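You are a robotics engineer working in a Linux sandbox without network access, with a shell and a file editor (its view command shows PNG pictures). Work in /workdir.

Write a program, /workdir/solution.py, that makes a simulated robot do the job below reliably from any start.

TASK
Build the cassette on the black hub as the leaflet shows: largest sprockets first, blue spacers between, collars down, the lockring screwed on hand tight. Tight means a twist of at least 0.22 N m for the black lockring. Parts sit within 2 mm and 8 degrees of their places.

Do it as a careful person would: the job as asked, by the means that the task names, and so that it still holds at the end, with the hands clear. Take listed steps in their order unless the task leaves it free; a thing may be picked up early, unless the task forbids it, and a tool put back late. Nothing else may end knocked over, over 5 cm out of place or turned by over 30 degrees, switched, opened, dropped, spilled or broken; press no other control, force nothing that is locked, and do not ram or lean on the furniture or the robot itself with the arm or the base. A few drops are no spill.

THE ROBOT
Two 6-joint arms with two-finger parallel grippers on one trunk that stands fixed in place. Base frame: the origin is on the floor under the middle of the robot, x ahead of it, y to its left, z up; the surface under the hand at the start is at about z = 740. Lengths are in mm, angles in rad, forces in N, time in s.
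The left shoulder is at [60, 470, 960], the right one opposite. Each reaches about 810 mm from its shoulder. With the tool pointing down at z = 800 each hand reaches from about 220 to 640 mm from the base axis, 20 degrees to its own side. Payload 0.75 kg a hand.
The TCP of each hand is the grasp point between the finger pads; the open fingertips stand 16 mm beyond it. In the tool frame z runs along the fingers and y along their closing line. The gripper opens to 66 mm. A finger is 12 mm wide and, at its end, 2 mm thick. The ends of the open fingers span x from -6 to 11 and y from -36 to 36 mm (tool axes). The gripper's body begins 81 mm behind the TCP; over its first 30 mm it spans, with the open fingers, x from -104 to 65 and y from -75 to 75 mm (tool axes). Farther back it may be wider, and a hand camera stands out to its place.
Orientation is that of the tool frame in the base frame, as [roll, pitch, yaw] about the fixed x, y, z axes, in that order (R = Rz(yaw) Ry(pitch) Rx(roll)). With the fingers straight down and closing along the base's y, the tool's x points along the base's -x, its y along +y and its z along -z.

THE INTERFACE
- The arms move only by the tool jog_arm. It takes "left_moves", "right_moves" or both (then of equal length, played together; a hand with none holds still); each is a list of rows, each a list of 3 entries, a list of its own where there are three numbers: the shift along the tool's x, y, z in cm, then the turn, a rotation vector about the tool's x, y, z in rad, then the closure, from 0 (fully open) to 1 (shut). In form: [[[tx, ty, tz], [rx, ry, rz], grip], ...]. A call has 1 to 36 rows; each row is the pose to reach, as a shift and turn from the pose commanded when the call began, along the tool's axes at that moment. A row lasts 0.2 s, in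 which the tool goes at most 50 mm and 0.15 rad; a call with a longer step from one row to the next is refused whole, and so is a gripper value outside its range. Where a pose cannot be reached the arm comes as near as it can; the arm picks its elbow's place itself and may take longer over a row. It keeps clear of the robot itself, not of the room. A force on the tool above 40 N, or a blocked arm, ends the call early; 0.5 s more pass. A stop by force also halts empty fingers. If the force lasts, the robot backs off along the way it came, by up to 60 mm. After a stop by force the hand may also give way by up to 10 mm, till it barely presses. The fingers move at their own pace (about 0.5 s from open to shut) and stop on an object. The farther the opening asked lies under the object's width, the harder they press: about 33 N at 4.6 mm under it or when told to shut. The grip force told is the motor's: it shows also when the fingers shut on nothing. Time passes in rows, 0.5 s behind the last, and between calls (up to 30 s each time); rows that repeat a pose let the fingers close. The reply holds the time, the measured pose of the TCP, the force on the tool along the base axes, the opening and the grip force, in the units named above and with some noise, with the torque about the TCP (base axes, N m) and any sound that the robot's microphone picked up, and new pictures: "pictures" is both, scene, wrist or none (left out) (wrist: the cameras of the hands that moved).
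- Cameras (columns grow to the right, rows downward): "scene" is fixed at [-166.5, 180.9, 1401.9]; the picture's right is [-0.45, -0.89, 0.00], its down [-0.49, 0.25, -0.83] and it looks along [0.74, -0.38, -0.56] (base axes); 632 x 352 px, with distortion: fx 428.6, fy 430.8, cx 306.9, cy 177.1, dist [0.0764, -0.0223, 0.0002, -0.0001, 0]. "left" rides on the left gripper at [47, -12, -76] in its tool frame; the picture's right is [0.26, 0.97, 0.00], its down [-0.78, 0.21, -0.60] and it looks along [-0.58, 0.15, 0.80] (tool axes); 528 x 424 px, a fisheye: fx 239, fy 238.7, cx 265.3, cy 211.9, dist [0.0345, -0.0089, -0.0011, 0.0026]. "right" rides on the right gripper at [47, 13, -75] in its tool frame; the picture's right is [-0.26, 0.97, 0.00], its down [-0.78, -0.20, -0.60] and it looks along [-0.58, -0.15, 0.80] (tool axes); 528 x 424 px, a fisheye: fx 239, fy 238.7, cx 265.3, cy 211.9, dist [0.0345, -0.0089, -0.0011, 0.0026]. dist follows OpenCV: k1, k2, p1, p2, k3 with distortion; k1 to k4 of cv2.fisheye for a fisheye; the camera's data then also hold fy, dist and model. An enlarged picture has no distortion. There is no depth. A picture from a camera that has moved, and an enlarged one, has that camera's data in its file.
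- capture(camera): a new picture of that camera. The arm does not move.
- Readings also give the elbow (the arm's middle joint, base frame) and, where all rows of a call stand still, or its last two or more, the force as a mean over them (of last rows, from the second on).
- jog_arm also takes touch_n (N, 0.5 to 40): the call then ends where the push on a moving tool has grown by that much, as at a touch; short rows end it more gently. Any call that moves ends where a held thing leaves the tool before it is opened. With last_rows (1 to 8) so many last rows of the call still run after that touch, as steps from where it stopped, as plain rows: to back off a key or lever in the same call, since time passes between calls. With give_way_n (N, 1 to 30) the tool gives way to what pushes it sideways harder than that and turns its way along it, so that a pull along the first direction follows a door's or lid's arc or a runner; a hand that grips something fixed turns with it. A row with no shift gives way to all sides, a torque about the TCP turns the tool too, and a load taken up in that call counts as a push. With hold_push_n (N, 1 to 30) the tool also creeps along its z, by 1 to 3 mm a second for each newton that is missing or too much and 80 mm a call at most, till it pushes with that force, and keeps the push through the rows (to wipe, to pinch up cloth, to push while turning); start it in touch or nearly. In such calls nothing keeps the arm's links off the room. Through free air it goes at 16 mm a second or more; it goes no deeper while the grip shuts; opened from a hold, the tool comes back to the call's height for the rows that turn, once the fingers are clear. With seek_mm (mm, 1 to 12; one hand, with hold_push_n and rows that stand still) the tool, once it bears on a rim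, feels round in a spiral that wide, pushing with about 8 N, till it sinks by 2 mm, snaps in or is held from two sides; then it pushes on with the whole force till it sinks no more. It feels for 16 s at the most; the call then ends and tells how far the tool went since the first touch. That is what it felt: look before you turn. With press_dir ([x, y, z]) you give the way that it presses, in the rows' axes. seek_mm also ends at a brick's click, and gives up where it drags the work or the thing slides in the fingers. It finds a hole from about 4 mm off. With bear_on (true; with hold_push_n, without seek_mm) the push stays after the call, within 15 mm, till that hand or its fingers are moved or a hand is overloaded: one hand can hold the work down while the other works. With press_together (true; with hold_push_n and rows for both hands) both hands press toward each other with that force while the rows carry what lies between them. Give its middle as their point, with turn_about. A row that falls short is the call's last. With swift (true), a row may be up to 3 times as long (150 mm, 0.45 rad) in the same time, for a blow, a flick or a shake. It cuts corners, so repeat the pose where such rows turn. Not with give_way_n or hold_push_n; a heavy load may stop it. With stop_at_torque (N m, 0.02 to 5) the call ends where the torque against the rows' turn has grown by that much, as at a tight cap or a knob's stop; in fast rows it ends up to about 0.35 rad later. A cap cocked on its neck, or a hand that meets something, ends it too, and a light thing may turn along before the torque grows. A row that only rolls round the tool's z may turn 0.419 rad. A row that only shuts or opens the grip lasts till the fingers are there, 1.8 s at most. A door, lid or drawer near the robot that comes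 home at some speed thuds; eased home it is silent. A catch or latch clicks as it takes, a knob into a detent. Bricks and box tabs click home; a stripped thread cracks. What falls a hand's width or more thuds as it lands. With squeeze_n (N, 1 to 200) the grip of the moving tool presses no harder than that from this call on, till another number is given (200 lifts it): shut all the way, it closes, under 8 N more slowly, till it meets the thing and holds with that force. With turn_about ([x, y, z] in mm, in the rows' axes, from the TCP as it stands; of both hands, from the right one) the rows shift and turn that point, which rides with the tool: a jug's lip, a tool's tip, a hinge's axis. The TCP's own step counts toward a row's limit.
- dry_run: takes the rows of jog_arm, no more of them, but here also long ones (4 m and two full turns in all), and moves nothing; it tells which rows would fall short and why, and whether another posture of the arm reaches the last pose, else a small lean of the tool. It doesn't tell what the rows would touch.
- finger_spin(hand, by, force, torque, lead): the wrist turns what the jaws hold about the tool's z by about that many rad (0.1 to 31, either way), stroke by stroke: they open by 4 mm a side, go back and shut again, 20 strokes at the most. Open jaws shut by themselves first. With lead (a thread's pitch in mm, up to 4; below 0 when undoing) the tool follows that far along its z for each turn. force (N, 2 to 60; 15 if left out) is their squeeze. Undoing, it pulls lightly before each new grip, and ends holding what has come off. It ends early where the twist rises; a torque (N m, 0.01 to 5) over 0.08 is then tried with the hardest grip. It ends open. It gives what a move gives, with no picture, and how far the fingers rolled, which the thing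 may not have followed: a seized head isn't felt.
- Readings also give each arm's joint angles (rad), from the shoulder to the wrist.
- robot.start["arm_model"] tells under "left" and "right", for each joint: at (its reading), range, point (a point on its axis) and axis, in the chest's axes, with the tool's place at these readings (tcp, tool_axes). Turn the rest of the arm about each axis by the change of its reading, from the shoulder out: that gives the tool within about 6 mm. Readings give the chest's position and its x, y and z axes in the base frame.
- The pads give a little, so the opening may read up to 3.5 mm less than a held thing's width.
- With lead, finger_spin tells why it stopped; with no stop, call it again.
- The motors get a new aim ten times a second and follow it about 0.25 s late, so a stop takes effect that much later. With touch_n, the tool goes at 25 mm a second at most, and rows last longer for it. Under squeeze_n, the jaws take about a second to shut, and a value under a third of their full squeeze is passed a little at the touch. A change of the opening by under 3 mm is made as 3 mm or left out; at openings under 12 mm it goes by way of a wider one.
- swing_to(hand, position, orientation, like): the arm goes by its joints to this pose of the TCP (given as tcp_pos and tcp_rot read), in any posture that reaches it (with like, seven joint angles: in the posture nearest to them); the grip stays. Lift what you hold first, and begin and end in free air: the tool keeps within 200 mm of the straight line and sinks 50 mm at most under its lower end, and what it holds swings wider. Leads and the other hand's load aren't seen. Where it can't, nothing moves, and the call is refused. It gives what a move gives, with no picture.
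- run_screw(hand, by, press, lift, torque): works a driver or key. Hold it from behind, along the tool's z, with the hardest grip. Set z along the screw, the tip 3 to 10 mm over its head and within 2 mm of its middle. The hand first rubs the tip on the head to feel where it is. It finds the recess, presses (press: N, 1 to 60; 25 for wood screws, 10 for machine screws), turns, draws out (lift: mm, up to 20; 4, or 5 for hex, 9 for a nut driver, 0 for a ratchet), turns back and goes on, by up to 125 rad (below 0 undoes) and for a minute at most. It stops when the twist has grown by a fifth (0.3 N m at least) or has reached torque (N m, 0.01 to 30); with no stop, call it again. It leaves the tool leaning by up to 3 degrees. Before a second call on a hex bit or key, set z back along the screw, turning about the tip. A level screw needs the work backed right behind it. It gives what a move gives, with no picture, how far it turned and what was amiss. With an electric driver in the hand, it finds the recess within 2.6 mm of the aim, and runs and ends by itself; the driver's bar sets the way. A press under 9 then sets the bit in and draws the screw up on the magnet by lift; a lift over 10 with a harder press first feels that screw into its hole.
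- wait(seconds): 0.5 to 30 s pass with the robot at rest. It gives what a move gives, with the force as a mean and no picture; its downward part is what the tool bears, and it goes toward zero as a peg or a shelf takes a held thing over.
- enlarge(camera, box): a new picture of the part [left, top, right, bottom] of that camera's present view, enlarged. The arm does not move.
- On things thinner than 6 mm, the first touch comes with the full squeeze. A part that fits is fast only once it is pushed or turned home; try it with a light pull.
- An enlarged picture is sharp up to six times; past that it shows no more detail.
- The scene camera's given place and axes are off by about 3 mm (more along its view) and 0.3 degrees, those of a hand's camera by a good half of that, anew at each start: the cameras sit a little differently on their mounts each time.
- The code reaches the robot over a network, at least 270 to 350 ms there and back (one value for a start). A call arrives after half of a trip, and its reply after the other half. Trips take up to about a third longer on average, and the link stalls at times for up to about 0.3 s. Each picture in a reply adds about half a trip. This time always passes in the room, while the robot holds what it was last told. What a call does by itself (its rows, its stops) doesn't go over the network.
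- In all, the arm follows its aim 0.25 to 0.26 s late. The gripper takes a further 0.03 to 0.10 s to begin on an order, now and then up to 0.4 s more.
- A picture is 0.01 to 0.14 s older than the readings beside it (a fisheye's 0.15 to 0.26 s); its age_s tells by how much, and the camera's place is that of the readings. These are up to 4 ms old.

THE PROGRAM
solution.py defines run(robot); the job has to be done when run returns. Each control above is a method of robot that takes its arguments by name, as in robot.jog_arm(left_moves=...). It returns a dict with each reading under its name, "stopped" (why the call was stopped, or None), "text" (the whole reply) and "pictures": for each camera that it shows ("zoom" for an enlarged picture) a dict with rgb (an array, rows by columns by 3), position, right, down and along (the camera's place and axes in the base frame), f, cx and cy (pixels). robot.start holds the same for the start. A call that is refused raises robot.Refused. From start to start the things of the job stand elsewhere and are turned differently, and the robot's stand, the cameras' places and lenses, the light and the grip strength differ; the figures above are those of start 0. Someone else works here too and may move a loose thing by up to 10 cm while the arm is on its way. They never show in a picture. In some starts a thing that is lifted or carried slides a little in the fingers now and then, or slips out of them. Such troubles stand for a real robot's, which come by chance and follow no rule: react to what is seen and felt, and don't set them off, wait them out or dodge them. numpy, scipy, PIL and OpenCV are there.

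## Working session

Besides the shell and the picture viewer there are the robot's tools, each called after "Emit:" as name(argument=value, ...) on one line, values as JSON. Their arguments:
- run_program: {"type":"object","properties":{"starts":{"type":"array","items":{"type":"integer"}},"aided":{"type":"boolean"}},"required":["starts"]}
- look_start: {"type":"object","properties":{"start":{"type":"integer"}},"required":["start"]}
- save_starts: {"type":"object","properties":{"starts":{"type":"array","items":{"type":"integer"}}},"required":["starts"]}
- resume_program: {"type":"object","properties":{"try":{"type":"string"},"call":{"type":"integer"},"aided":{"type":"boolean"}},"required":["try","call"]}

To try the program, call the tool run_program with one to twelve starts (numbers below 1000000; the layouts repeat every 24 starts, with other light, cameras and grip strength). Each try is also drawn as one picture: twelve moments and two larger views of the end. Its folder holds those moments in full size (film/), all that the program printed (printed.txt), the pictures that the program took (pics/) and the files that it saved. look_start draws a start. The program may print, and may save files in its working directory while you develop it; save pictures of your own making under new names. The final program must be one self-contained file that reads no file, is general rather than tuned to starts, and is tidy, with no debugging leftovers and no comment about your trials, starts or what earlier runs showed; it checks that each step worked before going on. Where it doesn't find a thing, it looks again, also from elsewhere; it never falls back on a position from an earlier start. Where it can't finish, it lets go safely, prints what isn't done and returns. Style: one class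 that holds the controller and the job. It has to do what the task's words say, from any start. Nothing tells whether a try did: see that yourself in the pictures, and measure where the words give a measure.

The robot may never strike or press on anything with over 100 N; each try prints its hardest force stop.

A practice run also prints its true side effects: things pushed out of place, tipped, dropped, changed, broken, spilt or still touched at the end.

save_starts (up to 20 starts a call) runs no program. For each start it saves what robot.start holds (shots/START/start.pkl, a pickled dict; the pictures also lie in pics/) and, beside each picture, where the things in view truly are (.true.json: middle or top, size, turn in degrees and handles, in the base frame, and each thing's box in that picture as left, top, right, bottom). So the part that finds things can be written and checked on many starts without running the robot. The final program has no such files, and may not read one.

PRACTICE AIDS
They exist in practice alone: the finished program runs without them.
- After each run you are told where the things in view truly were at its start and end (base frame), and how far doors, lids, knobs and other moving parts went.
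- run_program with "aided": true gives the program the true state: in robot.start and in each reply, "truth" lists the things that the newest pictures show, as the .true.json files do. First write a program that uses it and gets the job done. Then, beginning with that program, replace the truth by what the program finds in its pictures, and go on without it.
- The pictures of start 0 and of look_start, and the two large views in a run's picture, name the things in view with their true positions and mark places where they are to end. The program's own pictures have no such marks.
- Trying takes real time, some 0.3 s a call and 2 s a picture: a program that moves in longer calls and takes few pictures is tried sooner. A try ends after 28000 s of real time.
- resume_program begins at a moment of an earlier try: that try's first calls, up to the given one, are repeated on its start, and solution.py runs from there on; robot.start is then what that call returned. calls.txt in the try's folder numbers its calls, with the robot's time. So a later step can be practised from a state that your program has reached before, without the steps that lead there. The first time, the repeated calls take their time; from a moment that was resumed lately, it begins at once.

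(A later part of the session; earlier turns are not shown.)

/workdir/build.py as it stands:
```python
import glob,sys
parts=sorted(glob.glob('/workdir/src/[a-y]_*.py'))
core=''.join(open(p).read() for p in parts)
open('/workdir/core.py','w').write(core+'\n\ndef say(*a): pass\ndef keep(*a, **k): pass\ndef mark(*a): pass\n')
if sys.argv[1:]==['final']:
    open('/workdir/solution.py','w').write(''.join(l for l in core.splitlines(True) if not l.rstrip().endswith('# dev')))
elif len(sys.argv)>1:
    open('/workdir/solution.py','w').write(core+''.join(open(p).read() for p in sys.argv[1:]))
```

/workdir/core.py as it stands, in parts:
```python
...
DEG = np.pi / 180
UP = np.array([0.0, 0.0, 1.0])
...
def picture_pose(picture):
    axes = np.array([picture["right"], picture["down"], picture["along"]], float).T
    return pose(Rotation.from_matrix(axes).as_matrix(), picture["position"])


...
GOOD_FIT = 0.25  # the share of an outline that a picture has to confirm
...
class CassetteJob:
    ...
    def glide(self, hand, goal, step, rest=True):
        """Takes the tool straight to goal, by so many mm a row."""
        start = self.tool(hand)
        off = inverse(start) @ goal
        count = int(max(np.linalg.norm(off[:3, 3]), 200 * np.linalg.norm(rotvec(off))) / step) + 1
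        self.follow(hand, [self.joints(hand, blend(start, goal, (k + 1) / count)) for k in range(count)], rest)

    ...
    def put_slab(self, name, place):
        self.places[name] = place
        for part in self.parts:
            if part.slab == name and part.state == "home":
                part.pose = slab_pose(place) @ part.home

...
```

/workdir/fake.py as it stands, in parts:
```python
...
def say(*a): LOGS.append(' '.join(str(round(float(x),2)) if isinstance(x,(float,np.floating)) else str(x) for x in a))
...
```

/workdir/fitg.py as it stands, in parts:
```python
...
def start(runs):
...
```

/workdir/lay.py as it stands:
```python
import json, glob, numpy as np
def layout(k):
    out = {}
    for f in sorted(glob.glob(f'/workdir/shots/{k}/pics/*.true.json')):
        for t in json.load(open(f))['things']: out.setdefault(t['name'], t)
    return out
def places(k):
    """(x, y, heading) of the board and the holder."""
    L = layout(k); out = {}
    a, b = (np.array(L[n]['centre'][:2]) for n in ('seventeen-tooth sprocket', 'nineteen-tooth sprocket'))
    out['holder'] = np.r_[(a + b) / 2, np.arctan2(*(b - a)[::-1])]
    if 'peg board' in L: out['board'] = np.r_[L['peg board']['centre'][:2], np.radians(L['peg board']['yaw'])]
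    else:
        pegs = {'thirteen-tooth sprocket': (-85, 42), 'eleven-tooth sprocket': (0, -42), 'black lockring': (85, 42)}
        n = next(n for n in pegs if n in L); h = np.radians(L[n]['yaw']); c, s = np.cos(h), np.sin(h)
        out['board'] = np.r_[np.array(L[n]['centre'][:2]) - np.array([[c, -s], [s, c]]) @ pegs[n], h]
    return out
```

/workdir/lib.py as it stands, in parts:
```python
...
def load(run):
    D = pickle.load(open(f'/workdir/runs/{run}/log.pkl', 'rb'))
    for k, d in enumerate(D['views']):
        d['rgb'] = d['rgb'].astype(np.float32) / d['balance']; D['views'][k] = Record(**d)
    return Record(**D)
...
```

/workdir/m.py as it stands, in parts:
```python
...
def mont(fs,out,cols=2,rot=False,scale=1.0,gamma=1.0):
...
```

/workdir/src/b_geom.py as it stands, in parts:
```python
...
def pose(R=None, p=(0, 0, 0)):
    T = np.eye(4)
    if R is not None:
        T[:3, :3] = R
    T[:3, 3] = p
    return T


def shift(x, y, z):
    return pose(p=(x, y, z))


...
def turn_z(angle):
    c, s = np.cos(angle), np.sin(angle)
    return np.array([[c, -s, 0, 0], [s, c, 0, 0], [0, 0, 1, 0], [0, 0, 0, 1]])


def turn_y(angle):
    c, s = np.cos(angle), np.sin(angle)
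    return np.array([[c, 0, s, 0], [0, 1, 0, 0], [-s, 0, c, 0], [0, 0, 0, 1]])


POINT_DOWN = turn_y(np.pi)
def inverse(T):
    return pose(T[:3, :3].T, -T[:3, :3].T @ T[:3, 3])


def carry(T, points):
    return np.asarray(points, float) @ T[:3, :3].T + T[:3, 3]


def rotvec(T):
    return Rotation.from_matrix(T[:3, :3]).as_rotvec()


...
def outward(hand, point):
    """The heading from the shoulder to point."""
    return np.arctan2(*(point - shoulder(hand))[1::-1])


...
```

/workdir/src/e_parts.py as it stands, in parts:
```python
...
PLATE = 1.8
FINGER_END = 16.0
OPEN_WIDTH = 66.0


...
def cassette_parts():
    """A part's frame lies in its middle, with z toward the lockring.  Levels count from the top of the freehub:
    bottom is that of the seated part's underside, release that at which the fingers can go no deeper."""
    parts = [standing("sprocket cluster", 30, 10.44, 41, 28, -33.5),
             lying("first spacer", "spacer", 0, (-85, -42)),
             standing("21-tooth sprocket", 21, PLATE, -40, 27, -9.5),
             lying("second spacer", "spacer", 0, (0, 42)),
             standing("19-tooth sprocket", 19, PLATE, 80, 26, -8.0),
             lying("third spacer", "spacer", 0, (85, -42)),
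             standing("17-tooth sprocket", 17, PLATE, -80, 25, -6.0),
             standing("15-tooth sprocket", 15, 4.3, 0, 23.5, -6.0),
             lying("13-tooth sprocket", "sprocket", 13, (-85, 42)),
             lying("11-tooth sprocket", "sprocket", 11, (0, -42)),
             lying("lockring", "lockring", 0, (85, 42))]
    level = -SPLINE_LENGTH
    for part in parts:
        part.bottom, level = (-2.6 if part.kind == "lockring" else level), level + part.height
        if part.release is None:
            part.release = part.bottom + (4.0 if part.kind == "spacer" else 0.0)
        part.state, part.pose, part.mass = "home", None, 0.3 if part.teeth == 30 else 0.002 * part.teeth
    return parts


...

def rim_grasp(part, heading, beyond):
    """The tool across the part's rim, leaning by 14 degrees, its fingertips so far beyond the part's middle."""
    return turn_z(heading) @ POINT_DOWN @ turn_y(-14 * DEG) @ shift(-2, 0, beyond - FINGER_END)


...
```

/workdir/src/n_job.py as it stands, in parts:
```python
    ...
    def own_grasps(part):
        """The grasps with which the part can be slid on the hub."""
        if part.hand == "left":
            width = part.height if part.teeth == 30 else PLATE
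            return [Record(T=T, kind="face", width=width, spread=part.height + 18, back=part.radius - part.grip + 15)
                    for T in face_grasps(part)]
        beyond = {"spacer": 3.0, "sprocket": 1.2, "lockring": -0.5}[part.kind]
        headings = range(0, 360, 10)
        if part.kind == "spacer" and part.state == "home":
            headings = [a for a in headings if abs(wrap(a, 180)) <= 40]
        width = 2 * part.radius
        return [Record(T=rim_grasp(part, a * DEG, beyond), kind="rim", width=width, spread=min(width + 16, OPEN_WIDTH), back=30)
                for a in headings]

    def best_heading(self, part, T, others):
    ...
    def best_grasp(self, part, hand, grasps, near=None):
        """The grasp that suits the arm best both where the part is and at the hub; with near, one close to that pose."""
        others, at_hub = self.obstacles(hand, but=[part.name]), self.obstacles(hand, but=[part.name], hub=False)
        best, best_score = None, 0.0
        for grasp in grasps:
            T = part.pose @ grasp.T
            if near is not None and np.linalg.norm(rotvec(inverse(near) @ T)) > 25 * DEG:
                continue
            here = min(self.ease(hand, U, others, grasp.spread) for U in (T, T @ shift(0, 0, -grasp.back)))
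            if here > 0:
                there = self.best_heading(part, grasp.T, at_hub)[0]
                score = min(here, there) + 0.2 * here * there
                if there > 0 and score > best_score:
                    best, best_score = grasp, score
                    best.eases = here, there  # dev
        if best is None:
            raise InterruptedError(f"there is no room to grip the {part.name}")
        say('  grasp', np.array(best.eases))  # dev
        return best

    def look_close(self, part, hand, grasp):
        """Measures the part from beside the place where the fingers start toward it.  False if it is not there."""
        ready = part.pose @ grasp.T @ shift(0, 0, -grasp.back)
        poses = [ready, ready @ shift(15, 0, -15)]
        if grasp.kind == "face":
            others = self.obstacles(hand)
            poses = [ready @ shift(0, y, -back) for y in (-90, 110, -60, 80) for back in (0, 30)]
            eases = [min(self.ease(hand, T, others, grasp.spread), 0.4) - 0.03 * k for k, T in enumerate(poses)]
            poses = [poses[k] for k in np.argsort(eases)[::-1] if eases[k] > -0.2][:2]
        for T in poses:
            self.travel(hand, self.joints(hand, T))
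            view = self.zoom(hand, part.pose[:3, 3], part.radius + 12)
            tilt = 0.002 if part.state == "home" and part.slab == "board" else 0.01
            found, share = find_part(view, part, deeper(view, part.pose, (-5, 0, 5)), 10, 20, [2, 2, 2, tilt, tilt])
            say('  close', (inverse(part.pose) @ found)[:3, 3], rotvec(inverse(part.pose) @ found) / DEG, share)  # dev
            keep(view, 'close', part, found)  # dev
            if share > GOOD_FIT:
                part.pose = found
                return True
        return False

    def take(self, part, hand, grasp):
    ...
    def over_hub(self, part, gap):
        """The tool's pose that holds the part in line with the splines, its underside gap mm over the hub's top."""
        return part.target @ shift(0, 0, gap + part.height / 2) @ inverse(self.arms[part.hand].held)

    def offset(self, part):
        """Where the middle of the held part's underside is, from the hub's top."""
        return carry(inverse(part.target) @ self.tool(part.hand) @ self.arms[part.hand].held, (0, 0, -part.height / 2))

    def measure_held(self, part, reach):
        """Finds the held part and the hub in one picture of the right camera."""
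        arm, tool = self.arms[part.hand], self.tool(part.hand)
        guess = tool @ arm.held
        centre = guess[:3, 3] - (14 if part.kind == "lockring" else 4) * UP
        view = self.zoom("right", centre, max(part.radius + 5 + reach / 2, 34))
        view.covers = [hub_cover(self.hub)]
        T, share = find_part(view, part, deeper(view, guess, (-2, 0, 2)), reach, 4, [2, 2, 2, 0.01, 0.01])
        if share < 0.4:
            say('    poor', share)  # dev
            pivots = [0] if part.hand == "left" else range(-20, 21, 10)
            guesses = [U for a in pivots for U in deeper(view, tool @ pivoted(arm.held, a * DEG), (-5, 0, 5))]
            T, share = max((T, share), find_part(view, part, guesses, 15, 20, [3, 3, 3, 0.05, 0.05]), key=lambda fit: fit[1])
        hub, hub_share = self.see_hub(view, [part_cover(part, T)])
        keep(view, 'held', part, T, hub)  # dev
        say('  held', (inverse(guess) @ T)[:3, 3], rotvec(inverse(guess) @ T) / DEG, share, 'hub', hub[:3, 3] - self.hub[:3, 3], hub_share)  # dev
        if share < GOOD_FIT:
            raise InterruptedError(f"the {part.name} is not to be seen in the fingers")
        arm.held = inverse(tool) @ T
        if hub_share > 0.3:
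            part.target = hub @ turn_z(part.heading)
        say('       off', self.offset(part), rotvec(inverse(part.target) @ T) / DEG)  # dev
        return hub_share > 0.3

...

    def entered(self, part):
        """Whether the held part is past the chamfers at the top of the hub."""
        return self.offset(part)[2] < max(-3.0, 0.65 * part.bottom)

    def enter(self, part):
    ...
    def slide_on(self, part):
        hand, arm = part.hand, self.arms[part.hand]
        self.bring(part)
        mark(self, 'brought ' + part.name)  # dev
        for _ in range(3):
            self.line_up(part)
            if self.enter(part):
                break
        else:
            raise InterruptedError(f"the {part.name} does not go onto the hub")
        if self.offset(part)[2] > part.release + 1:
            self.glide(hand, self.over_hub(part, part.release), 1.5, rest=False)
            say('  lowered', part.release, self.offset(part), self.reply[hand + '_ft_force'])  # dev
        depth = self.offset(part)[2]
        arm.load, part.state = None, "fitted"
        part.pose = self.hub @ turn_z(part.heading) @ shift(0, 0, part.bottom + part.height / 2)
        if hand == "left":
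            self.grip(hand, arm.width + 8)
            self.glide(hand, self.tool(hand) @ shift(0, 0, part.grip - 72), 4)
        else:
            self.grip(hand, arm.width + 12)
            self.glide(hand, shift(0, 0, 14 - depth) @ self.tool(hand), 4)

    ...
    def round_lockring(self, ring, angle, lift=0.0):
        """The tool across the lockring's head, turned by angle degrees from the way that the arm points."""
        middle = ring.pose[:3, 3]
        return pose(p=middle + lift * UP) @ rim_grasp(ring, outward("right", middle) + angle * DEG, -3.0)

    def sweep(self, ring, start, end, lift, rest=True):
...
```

View /workdir/v/m.png

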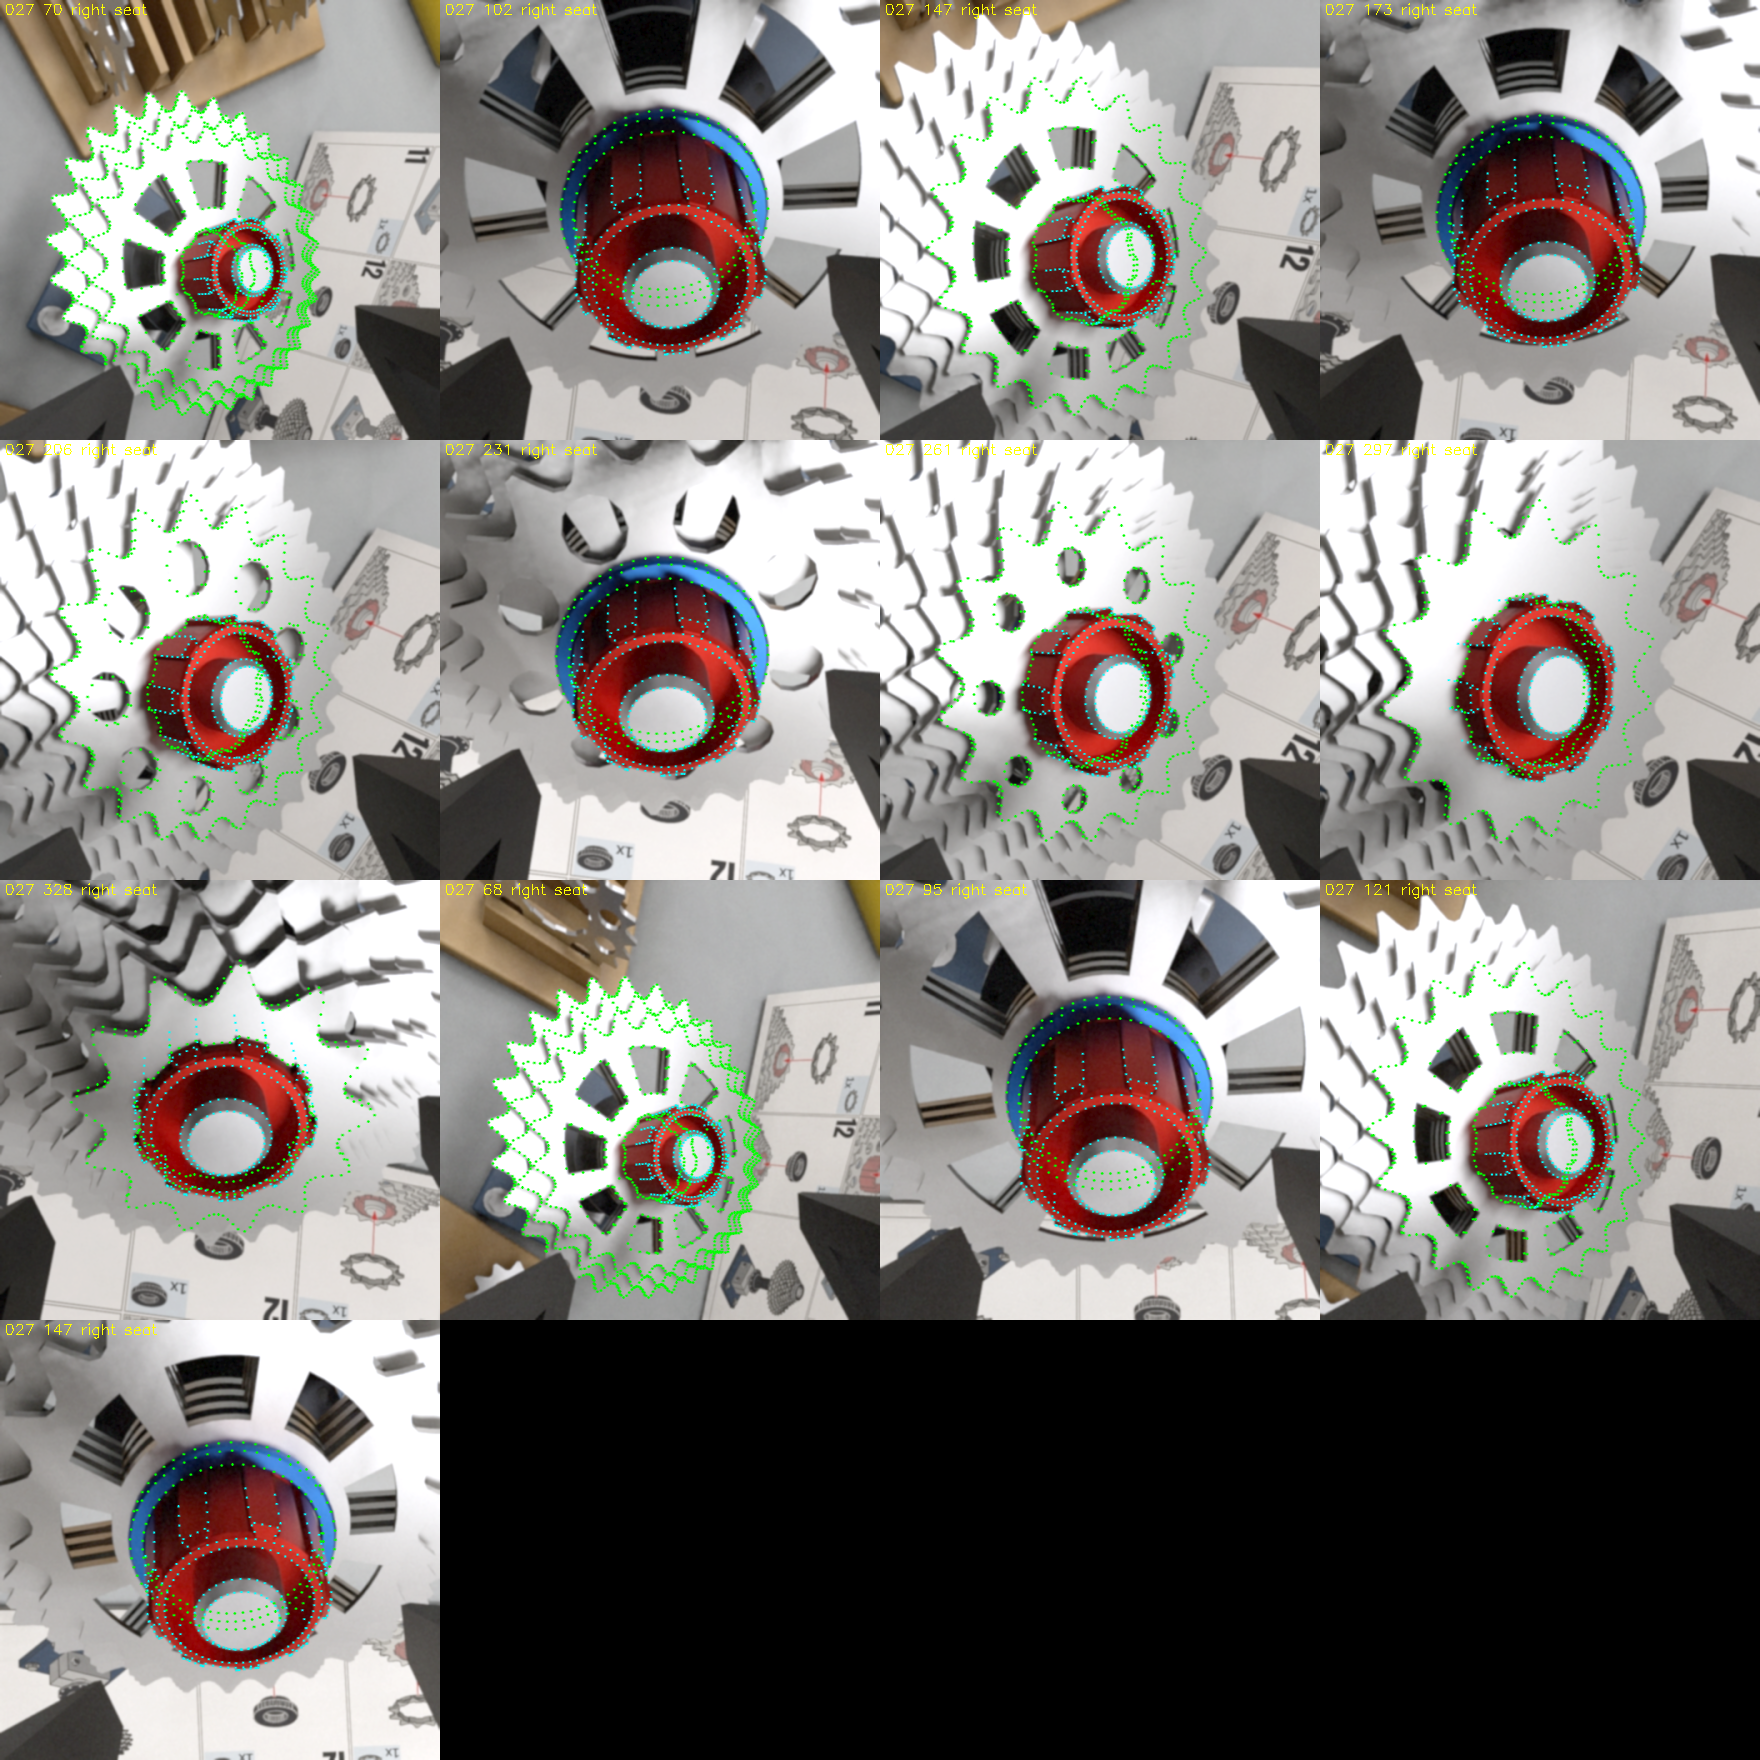

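```bash
cd /workdir && python3 - <<'E'
import re
def sub(path, old, new, count=1):
    s=open(path).read(); assert old in s,(path,old); open(path,'w').write(s.replace(old,new,count))
sub('src/e_parts.py','''def rim_grasp(part, heading, beyond):
    """The tool across the part's rim, leaning by 14 degrees, its fingertips so far beyond the part's middle."""
    return turn_z(heading) @ POINT_DOWN @ turn_y(-14 * DEG) @ shift(-2, 0, beyond - FINGER_END)
''','''def pinch(lean, height, floor):
    """The tool from above, closing along y and leaning by so many degrees toward x, with its pads centred on
    the point (0, 0, height) and their lowest corners at floor."""
    lean, depth = lean * DEG, height - floor
    inward = min(depth / max(np.tan(2 * abs(lean)), 1e-3), np.ptp(FINGER_EDGES) / 2 - depth * np.tan(abs(lean)))
    side, corner = (1, FINGER_EDGES[1]) if lean >= 0 else (-1, FINGER_EDGES[0])
    return shift(-side * inward, 0, floor) @ POINT_DOWN @ turn_y(-lean) @ shift(-corner, 0, -FINGER_END)
''')
sub('src/e_parts.py','FINGER_END = 16.0\n','FINGER_END = 16.0\nFINGER_EDGES = (-6.0, 11.0)\n')
sub('src/e_parts.py','''        if part.release is None:
            part.release = part.bottom + (4.0 if part.kind == "spacer" else 0.0)
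''','')
sub('src/n_job.py','''        beyond = {"spacer": 3.0, "sprocket": 1.2, "lockring": -0.5}[part.kind]
''','''        height, floor = {"spacer": (0.0, -4.5), "sprocket": (1.2, -2.5), "lockring": (3.3, -1.5)}[part.kind]
''')
sub('src/n_job.py','''        return [Record(T=rim_grasp(part, a * DEG, beyond), kind="rim", width=width, spread=min(width + 16, OPEN_WIDTH), back=30)
                for a in headings]
''','''        return [Record(T=turn_z(a * DEG) @ pinch(lean, height, floor), kind="rim", width=width, worth=worth,
                       spread=min(width + 16, OPEN_WIDTH), back=30)
                for a in headings for lean, worth in ((14, 1.0), (22, 0.5), (30, 0.3), (38, 0.2))]
''')
sub('src/n_job.py','''spread=part.height + 18, back=part.radius - part.grip + 15)
''','''worth=1.0, spread=part.height + 18, back=part.radius - part.grip + 15)
''')
sub('src/n_job.py','''                score = min(here, there) + 0.2 * here * there
''','''                score = grasp.worth * (min(here, there) + 0.2 * here * there)
''')
sub('src/n_job.py','''            if here > 0:
''','''            if grasp.worth * 1.2 * here > best_score:
''')
sub('src/n_job.py','''(-5, 0, 5)), 10, 20, [2, 2, 2, tilt, tilt])''','''(-5, 0, 5)), 13, 20, [2, 2, 2, tilt, tilt])''')
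sub('src/n_job.py','''            if share > GOOD_FIT:
                part.pose = found
''','''            if share > GOOD_FIT:
                if part.state == "home":
                    self.put_slab(part.slab, self.places[part.slab] + np.r_[(found - part.pose)[:2, 3], 0])
                part.pose = found
''')
sub('src/n_job.py','''        if share < 0.4:
            say('    poor', share)  # dev
''','''        if share < 0.4 or part.teeth and reach > 5:
            say('    wide', share)  # dev
''')
sub('src/n_job.py','''        arm.held = inverse(tool) @ T
        if hub_share > 0.3:
            part.target = hub @ turn_z(part.heading)
''','''        arm.held = inverse(tool) @ T
        hub = hub if hub_share > 0.3 else part.target @ turn_z(-part.heading)
        part.heading += 40 * DEG * round(rotvec(inverse(part.target) @ T)[2] / (40 * DEG))
        part.target = hub @ turn_z(part.heading)
''')
sub('src/n_job.py','''    def entered(self, part):
        """Whether the held part is past the chamfers at the top of the hub."""
        return self.offset(part)[2] < max(-3.0, 0.65 * part.bottom)
''','''    def release_level(self, part):
        """How deep the held part's underside can go before the fingers meet the parts below."""
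        if part.hand == "left":
            return part.release
        tips = carry(inverse(self.arms["right"].held), [(x, 0, FINGER_END) for x in FINGER_EDGES])
        return part.bottom + max(0.0, -part.height / 2 - tips[:, 2].min())

    def entered(self, part):
        """Whether the held part is past the chamfers at the top of the hub."""
        return self.offset(part)[2] < max(-3.0, self.release_level(part) + 0.9)
''')
sub('src/n_job.py','''        if self.offset(part)[2] > part.release + 1:
            self.glide(hand, self.over_hub(part, part.release), 1.5, rest=False)
            say('  lowered', part.release, self.offset(part), self.reply[hand + '_ft_force'])  # dev
''','''        if self.offset(part)[2] > self.release_level(part) + 1.5:
            self.glide(hand, self.over_hub(part, self.release_level(part) + 0.5), 1.5, rest=False)
            say('  lowered', self.release_level(part), self.offset(part), self.reply[hand + '_ft_force'])  # dev
''')
sub('src/n_job.py','''        return pose(p=middle + lift * UP) @ rim_grasp(ring, outward("right", middle) + angle * DEG, -3.0)
''','''        return pose(p=middle + lift * UP) @ turn_z(outward("right", middle) + angle * DEG) @ pinch(14, 6.0, 1.5)
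''')
E
grep -n "release" src/*.py; python3 build.py src/z_dev.py; python3 fake.py 5 16 20 | cut -c1-150
```

```text
src/e_parts.py:17:def standing(name, teeth, height, slot, grip, release):
src/e_parts.py:21:                  release=release, hand="left", slab="holder", home=shift(slot, 0, 9.5 + radius) @ turn_y(np.pi / 2))
src/e_parts.py:29:                  release=None, hand="right", slab="board", home=shift(*peg, level))
src/e_parts.py:34:    bottom is that of the seated part's underside, release that at which the fingers can go no deeper."""
src/n_job.py:180:    def release_level(self, part):
src/n_job.py:183:            return part.release
src/n_job.py:189:        return self.offset(part)[2] < max(-3.0, self.release_level(part) + 0.9)
src/n_job.py:215:        if self.offset(part)[2] > self.release_level(part) + 1.5:
src/n_job.py:216:            self.glide(hand, self.over_hub(part, self.release_level(part) + 0.5), 1.5, rest=False)
src/n_job.py:217:            say('  lowered', self.release_level(part), self.offset(part), self.reply[hand + '_ft_force'])  # dev
== layout 5 [423.5   68.5   -2.12] [ 613.6  -294.24   -1.22]
   sprocket cluster   carry 522 grasp [0.75 0.35]|grasp [0.75 0.35]|heading 0.35
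   first spacer       carry 439 grasp [0.59 0.77]|grasp [0.59 0.77]|heading 0.77
   21-tooth sprocket  carry 518 grasp [0.56 0.35]|grasp [0.56 0.35]|heading 0.35
   FAIL InterruptedError('there is no room to grip the second spacer')
   second spacer      carry 0 
   19-tooth sprocket  carry 435 grasp [0.75 0.34]|grasp [0.75 0.34]|heading 0.34
   third spacer       carry 494 grasp [0.58 0.77]|grasp [0.58 0.77]|heading 0.77
   17-tooth sprocket  carry 445 grasp [0.86 0.33]|grasp [0.86 0.33]|heading 0.33
   15-tooth sprocket  carry 411 grasp [0.57 0.34]|grasp [0.57 0.34]|heading 0.34
   FAIL InterruptedError('there is no room to grip the 13-tooth sprocket')
   13-tooth sprocket  carry 0 
   11-tooth sprocket  carry 353 grasp [0.7  0.77]|grasp [0.7  0.77]|heading 0.77
   lockring           carry 672 grasp [0.25 0.91]|route lacks right 1.1 4 [8.96 8.3 ]|grasp [0.25 0.91]|heading 0.91|route lacks right 3.15 3 [ 5.01 2
   rows 1877 cpu 6
== layout 16 [424.5   99.5   -1.71] [ 573.06 -334.57   -1.99]
   sprocket cluster   carry 466 grasp [0.79 0.35]|grasp [0.79 0.35]|heading 0.35
   first spacer       carry 370 grasp [0.62 0.77]|grasp [0.62 0.77]|heading 0.77
   21-tooth sprocket  carry 711 grasp [0.77 0.35]|grasp [0.77 0.35]|heading 0.35
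   second spacer      carry 601 grasp [0.46 0.77]|grasp [0.46 0.77]|heading 0.77
   19-tooth sprocket  carry 308 grasp [0.66 0.35]|grasp [0.66 0.35]|heading 0.35
   third spacer       carry 459 grasp [0.84 0.77]|grasp [0.84 0.77]|heading 0.77
   17-tooth sprocket  carry 463 grasp [0.96 0.33]|grasp [0.96 0.33]|heading 0.33
   15-tooth sprocket  carry 443 grasp [0.73 0.34]|grasp [0.73 0.34]|heading 0.34
   13-tooth sprocket  carry 393 grasp [0.13 0.76]|grasp [0.13 0.76]|heading 0.76
   11-tooth sprocket  carry 397 grasp [0.77 0.77]|grasp [0.77 0.77]|heading 0.77
   lockring           carry 445 grasp [0.77 0.77]|grasp [0.77 0.77]|heading 0.77|ring margin 0.44|ring margin 0.55|ring margin 0.44
   rows 2212 cpu 6
== layout 20 [450.5 119.5  -1.3] [ 557.   -325.     -1.64]
   sprocket cluster   carry 386 grasp [0.61 0.35]|grasp [0.61 0.35]|heading 0.35
   first spacer       carry 364 grasp [0.75 0.77]|grasp [0.75 0.77]|heading 0.77
   21-tooth sprocket  carry 480 grasp [0.85 0.35]|grasp [0.85 0.35]|heading 0.35
   second spacer      carry 438 grasp [0.53 0.77]|grasp [0.53 0.77]|heading 0.77
   19-tooth sprocket  carry 493 grasp [0.45 0.34]|grasp [0.45 0.34]|heading 0.34
   third spacer       carry 469 grasp [0.83 0.77]|grasp [0.83 0.77]|heading 0.77
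   17-tooth sprocket  carry 497 grasp [0.89 0.34]|grasp [0.89 0.34]|heading 0.34
   15-tooth sprocket  carry 536 grasp [0.74 0.34]|grasp [0.74 0.34]|heading 0.34
   13-tooth sprocket  carry 284 grasp [0.5  0.88]|grasp [0.5  0.88]|heading 0.88
   11-tooth sprocket  carry 395 grasp [0.77 0.77]|grasp [0.77 0.77]|heading 0.77
   lockring           carry 442 grasp [0.7  0.77]|grasp [0.7  0.77]|heading 0.77|ring margin 0.44|ring margin 0.55|ring margin 0.44
   rows 2127 cpu 6
```

```bash
cd /workdir && python3 - <<'E'
import cv2, numpy as np, m, pickle
ims=[]
for k in (0,5,16,20):
    st=pickle.load(open(f'shots/{k}/start.pkl','rb'))
    im=cv2.resize(np.ascontiguousarray(st['pictures']['scene']['rgb'][...,::-1]),None,fx=1.4,fy=1.4,interpolation=cv2.INTER_CUBIC); ims.append(im)
m.mont(ims,'v/m.png',2)
E
ls shots/5/pics; python3 -c "
import json;print(json.load(open('/workdir/shots/5/pics/000_scene.true.json')))" | cut -c1-1500
```

```text
000_left.json
000_left.png
000_left.true.json
000_right.json
000_right.png
000_right.true.json
000_scene.json
000_scene.png
000_scene.true.json
{'time_s': 0.0, 'things': [{'name': 'sprocket cluster', 'centre': [403.0, 32.0, 812.0], 'size': [124.0, 122.0, 10.0], 'yaw': 59.0, 'tilt': 91, 'foot_top_z': [750.0, 874.0], 'box': [304, 210, 323, 242]}, {'name': 'blue spacer', 'centre': [545.0, -228.0, 763.0], 'size': [42.0, 41.0, 3.0], 'yaw': -70.0, 'tilt': 0, 'foot_top_z': [762.0, 765.0]}, {'name': 'twenty-one-tooth sprocket', 'centre': [443.0, 103.0, 794.0], 'size': [88.0, 86.0, 2.0], 'yaw': -31.0, 'tilt': 90, 'foot_top_z': [748.0, 840.0], 'box': [288, 226, 301, 250]}, {'name': 'blue spacer', 'centre': [602.0, -388.0, 763.0], 'size': [42.0, 41.0, 3.0], 'yaw': -70.0, 'tilt': 0, 'foot_top_z': [762.0, 765.0], 'box': [315, 134, 324, 141]}, {'name': 'nineteen-tooth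 sprocket', 'centre': [382.0, 0.0, 790.0], 'size': [80.0, 78.0, 2.0], 'yaw': -31.0, 'tilt': 90, 'foot_top_z': [748.0, 831.0], 'box': [320, 218, 329, 234]}, {'name': 'blue spacer', 'centre': [652.0, -280.0, 763.0], 'size': [42.0, 41.0, 3.0], 'yaw': -70.0, 'tilt': 0, 'foot_top_z': [762.0, 765.0], 'box': [292, 146, 301, 154]}, {'name': 'seventeen-tooth sprocket', 'centre': [465.0, 137.0, 786.0], 'size': [72.0, 70.0, 2.0], 'yaw': -31.0, 'tilt': 90, 'foot_top_z': [749.0, 823.0], 'box': [280, 234, 289, 254]}, {'name': 'fifteen-tooth sprocket', 'centre': [425.0, 68.0, 782.0], 'size': [63.0, 63.0, 4.0], 'yaw': -121.0, 'tilt': 89, 'foot_top_z': [750.0, 813.0], 'box': [300, 226, 309, 243]}, {'name': 'thirteen-tooth sprocket', 'centre': [624.0, -200.0, 764.0], 'size': [55.0, 55.
```

View /workdir/v/m.png

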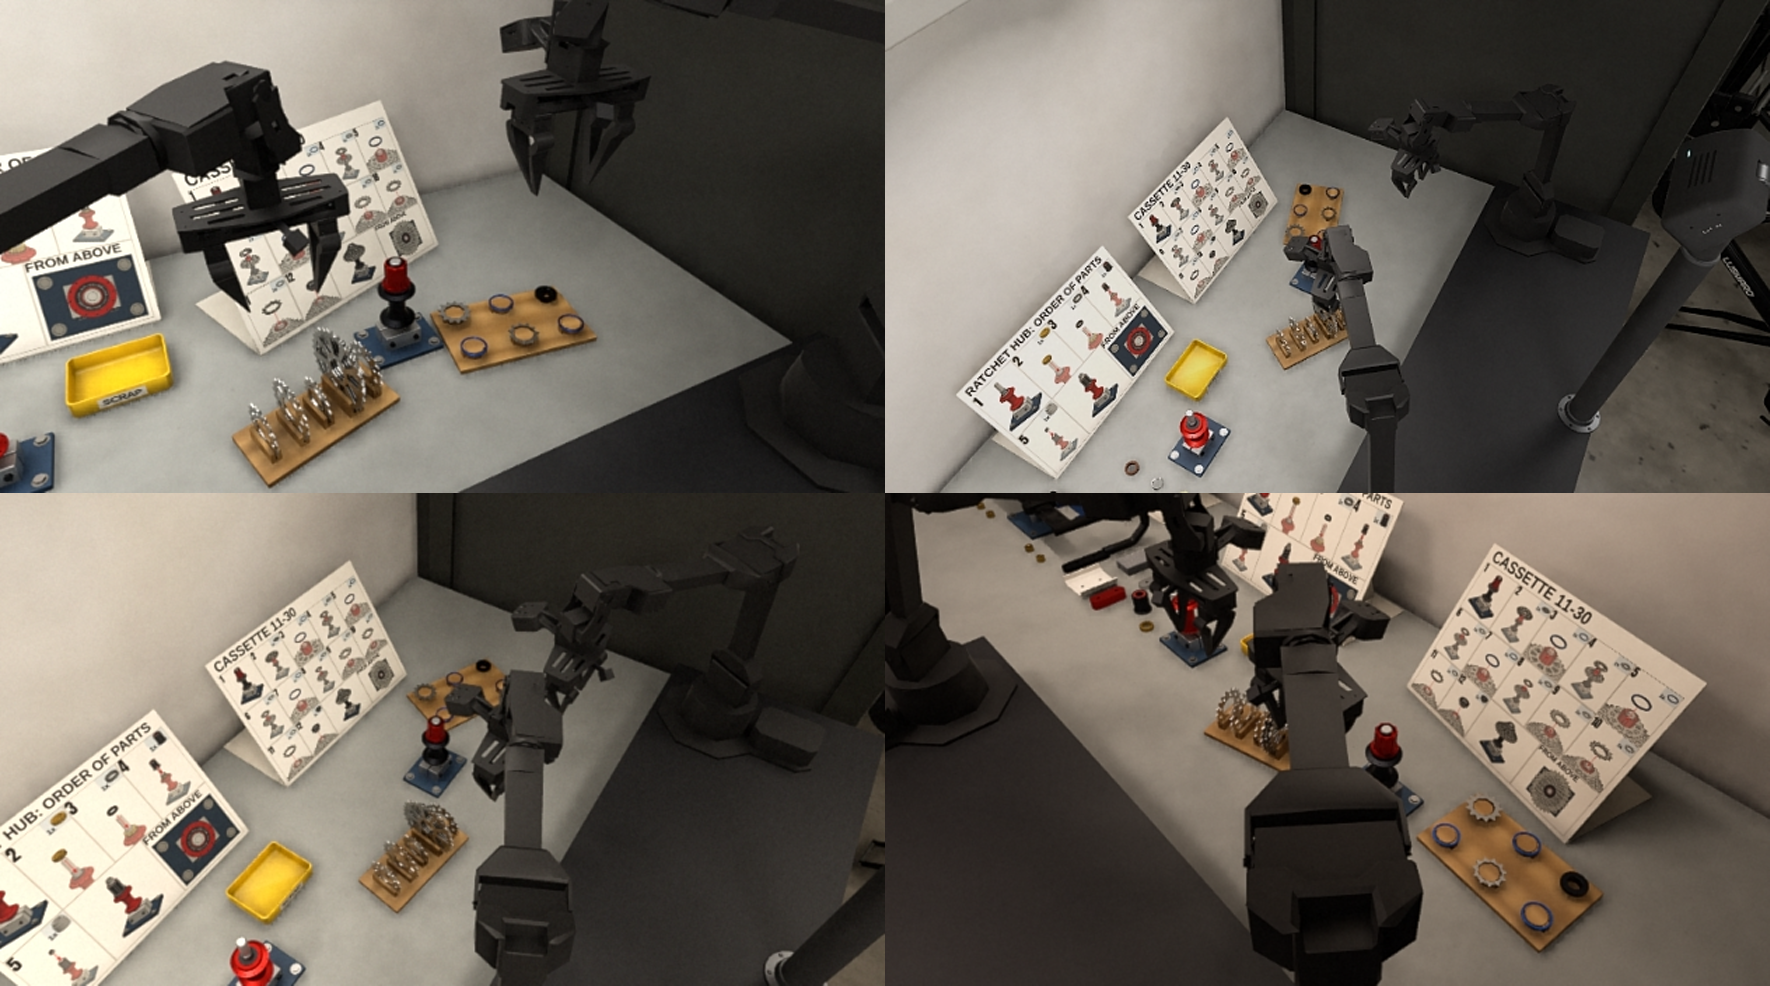

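```bash
cd /workdir && python3 - <<'E'
import cv2, numpy as np, m, pickle
from core import *
from lay import places
ims=[]
for k in range(24):
    st=pickle.load(open(f'shots/{k}/start.pkl','rb')); p=st['pictures']['scene']
    T=picture_pose(p); step=2.0
    x,y=np.meshgrid(np.arange(880,280,-step),np.arange(300,-560,-step),indexing='ij')
    c=(np.stack([x,y,np.full_like(x,740)],-1)-T[:3,3])@T[:3,:3]
    px,_=cv2.projectPoints(c.reshape(-1,3),np.zeros(3),np.zeros(3),np.array([[p['f'],0,p['cx']],[0,p.get('fy',p['f']),p['cy']],[0,0,1]]),np.array(p.get('dist',[0]*5),float))
    px=px.reshape(x.shape+(2,)).astype('f4'); im=cv2.remap(np.ascontiguousarray(p['rgb'][...,::-1]),px[...,0],px[...,1],cv2.INTER_LINEAR)
    for X in (600,650,700,750): cv2.line(im,(0,int((880-X)/step)),(999,int((880-X)/step)),(0,255,0) if X==600 else (0,160,160),1)
    for Y in (0,-300): cv2.line(im,(int((300-Y)/step),0),(int((300-Y)/step),999),(0,160,160),1)
    cv2.putText(im,str(k),(4,18),0,0.7,(0,0,255),2); ims.append(im)
m.mont(ims,'v/m.png',4)
E
```

```text
(no output)
```

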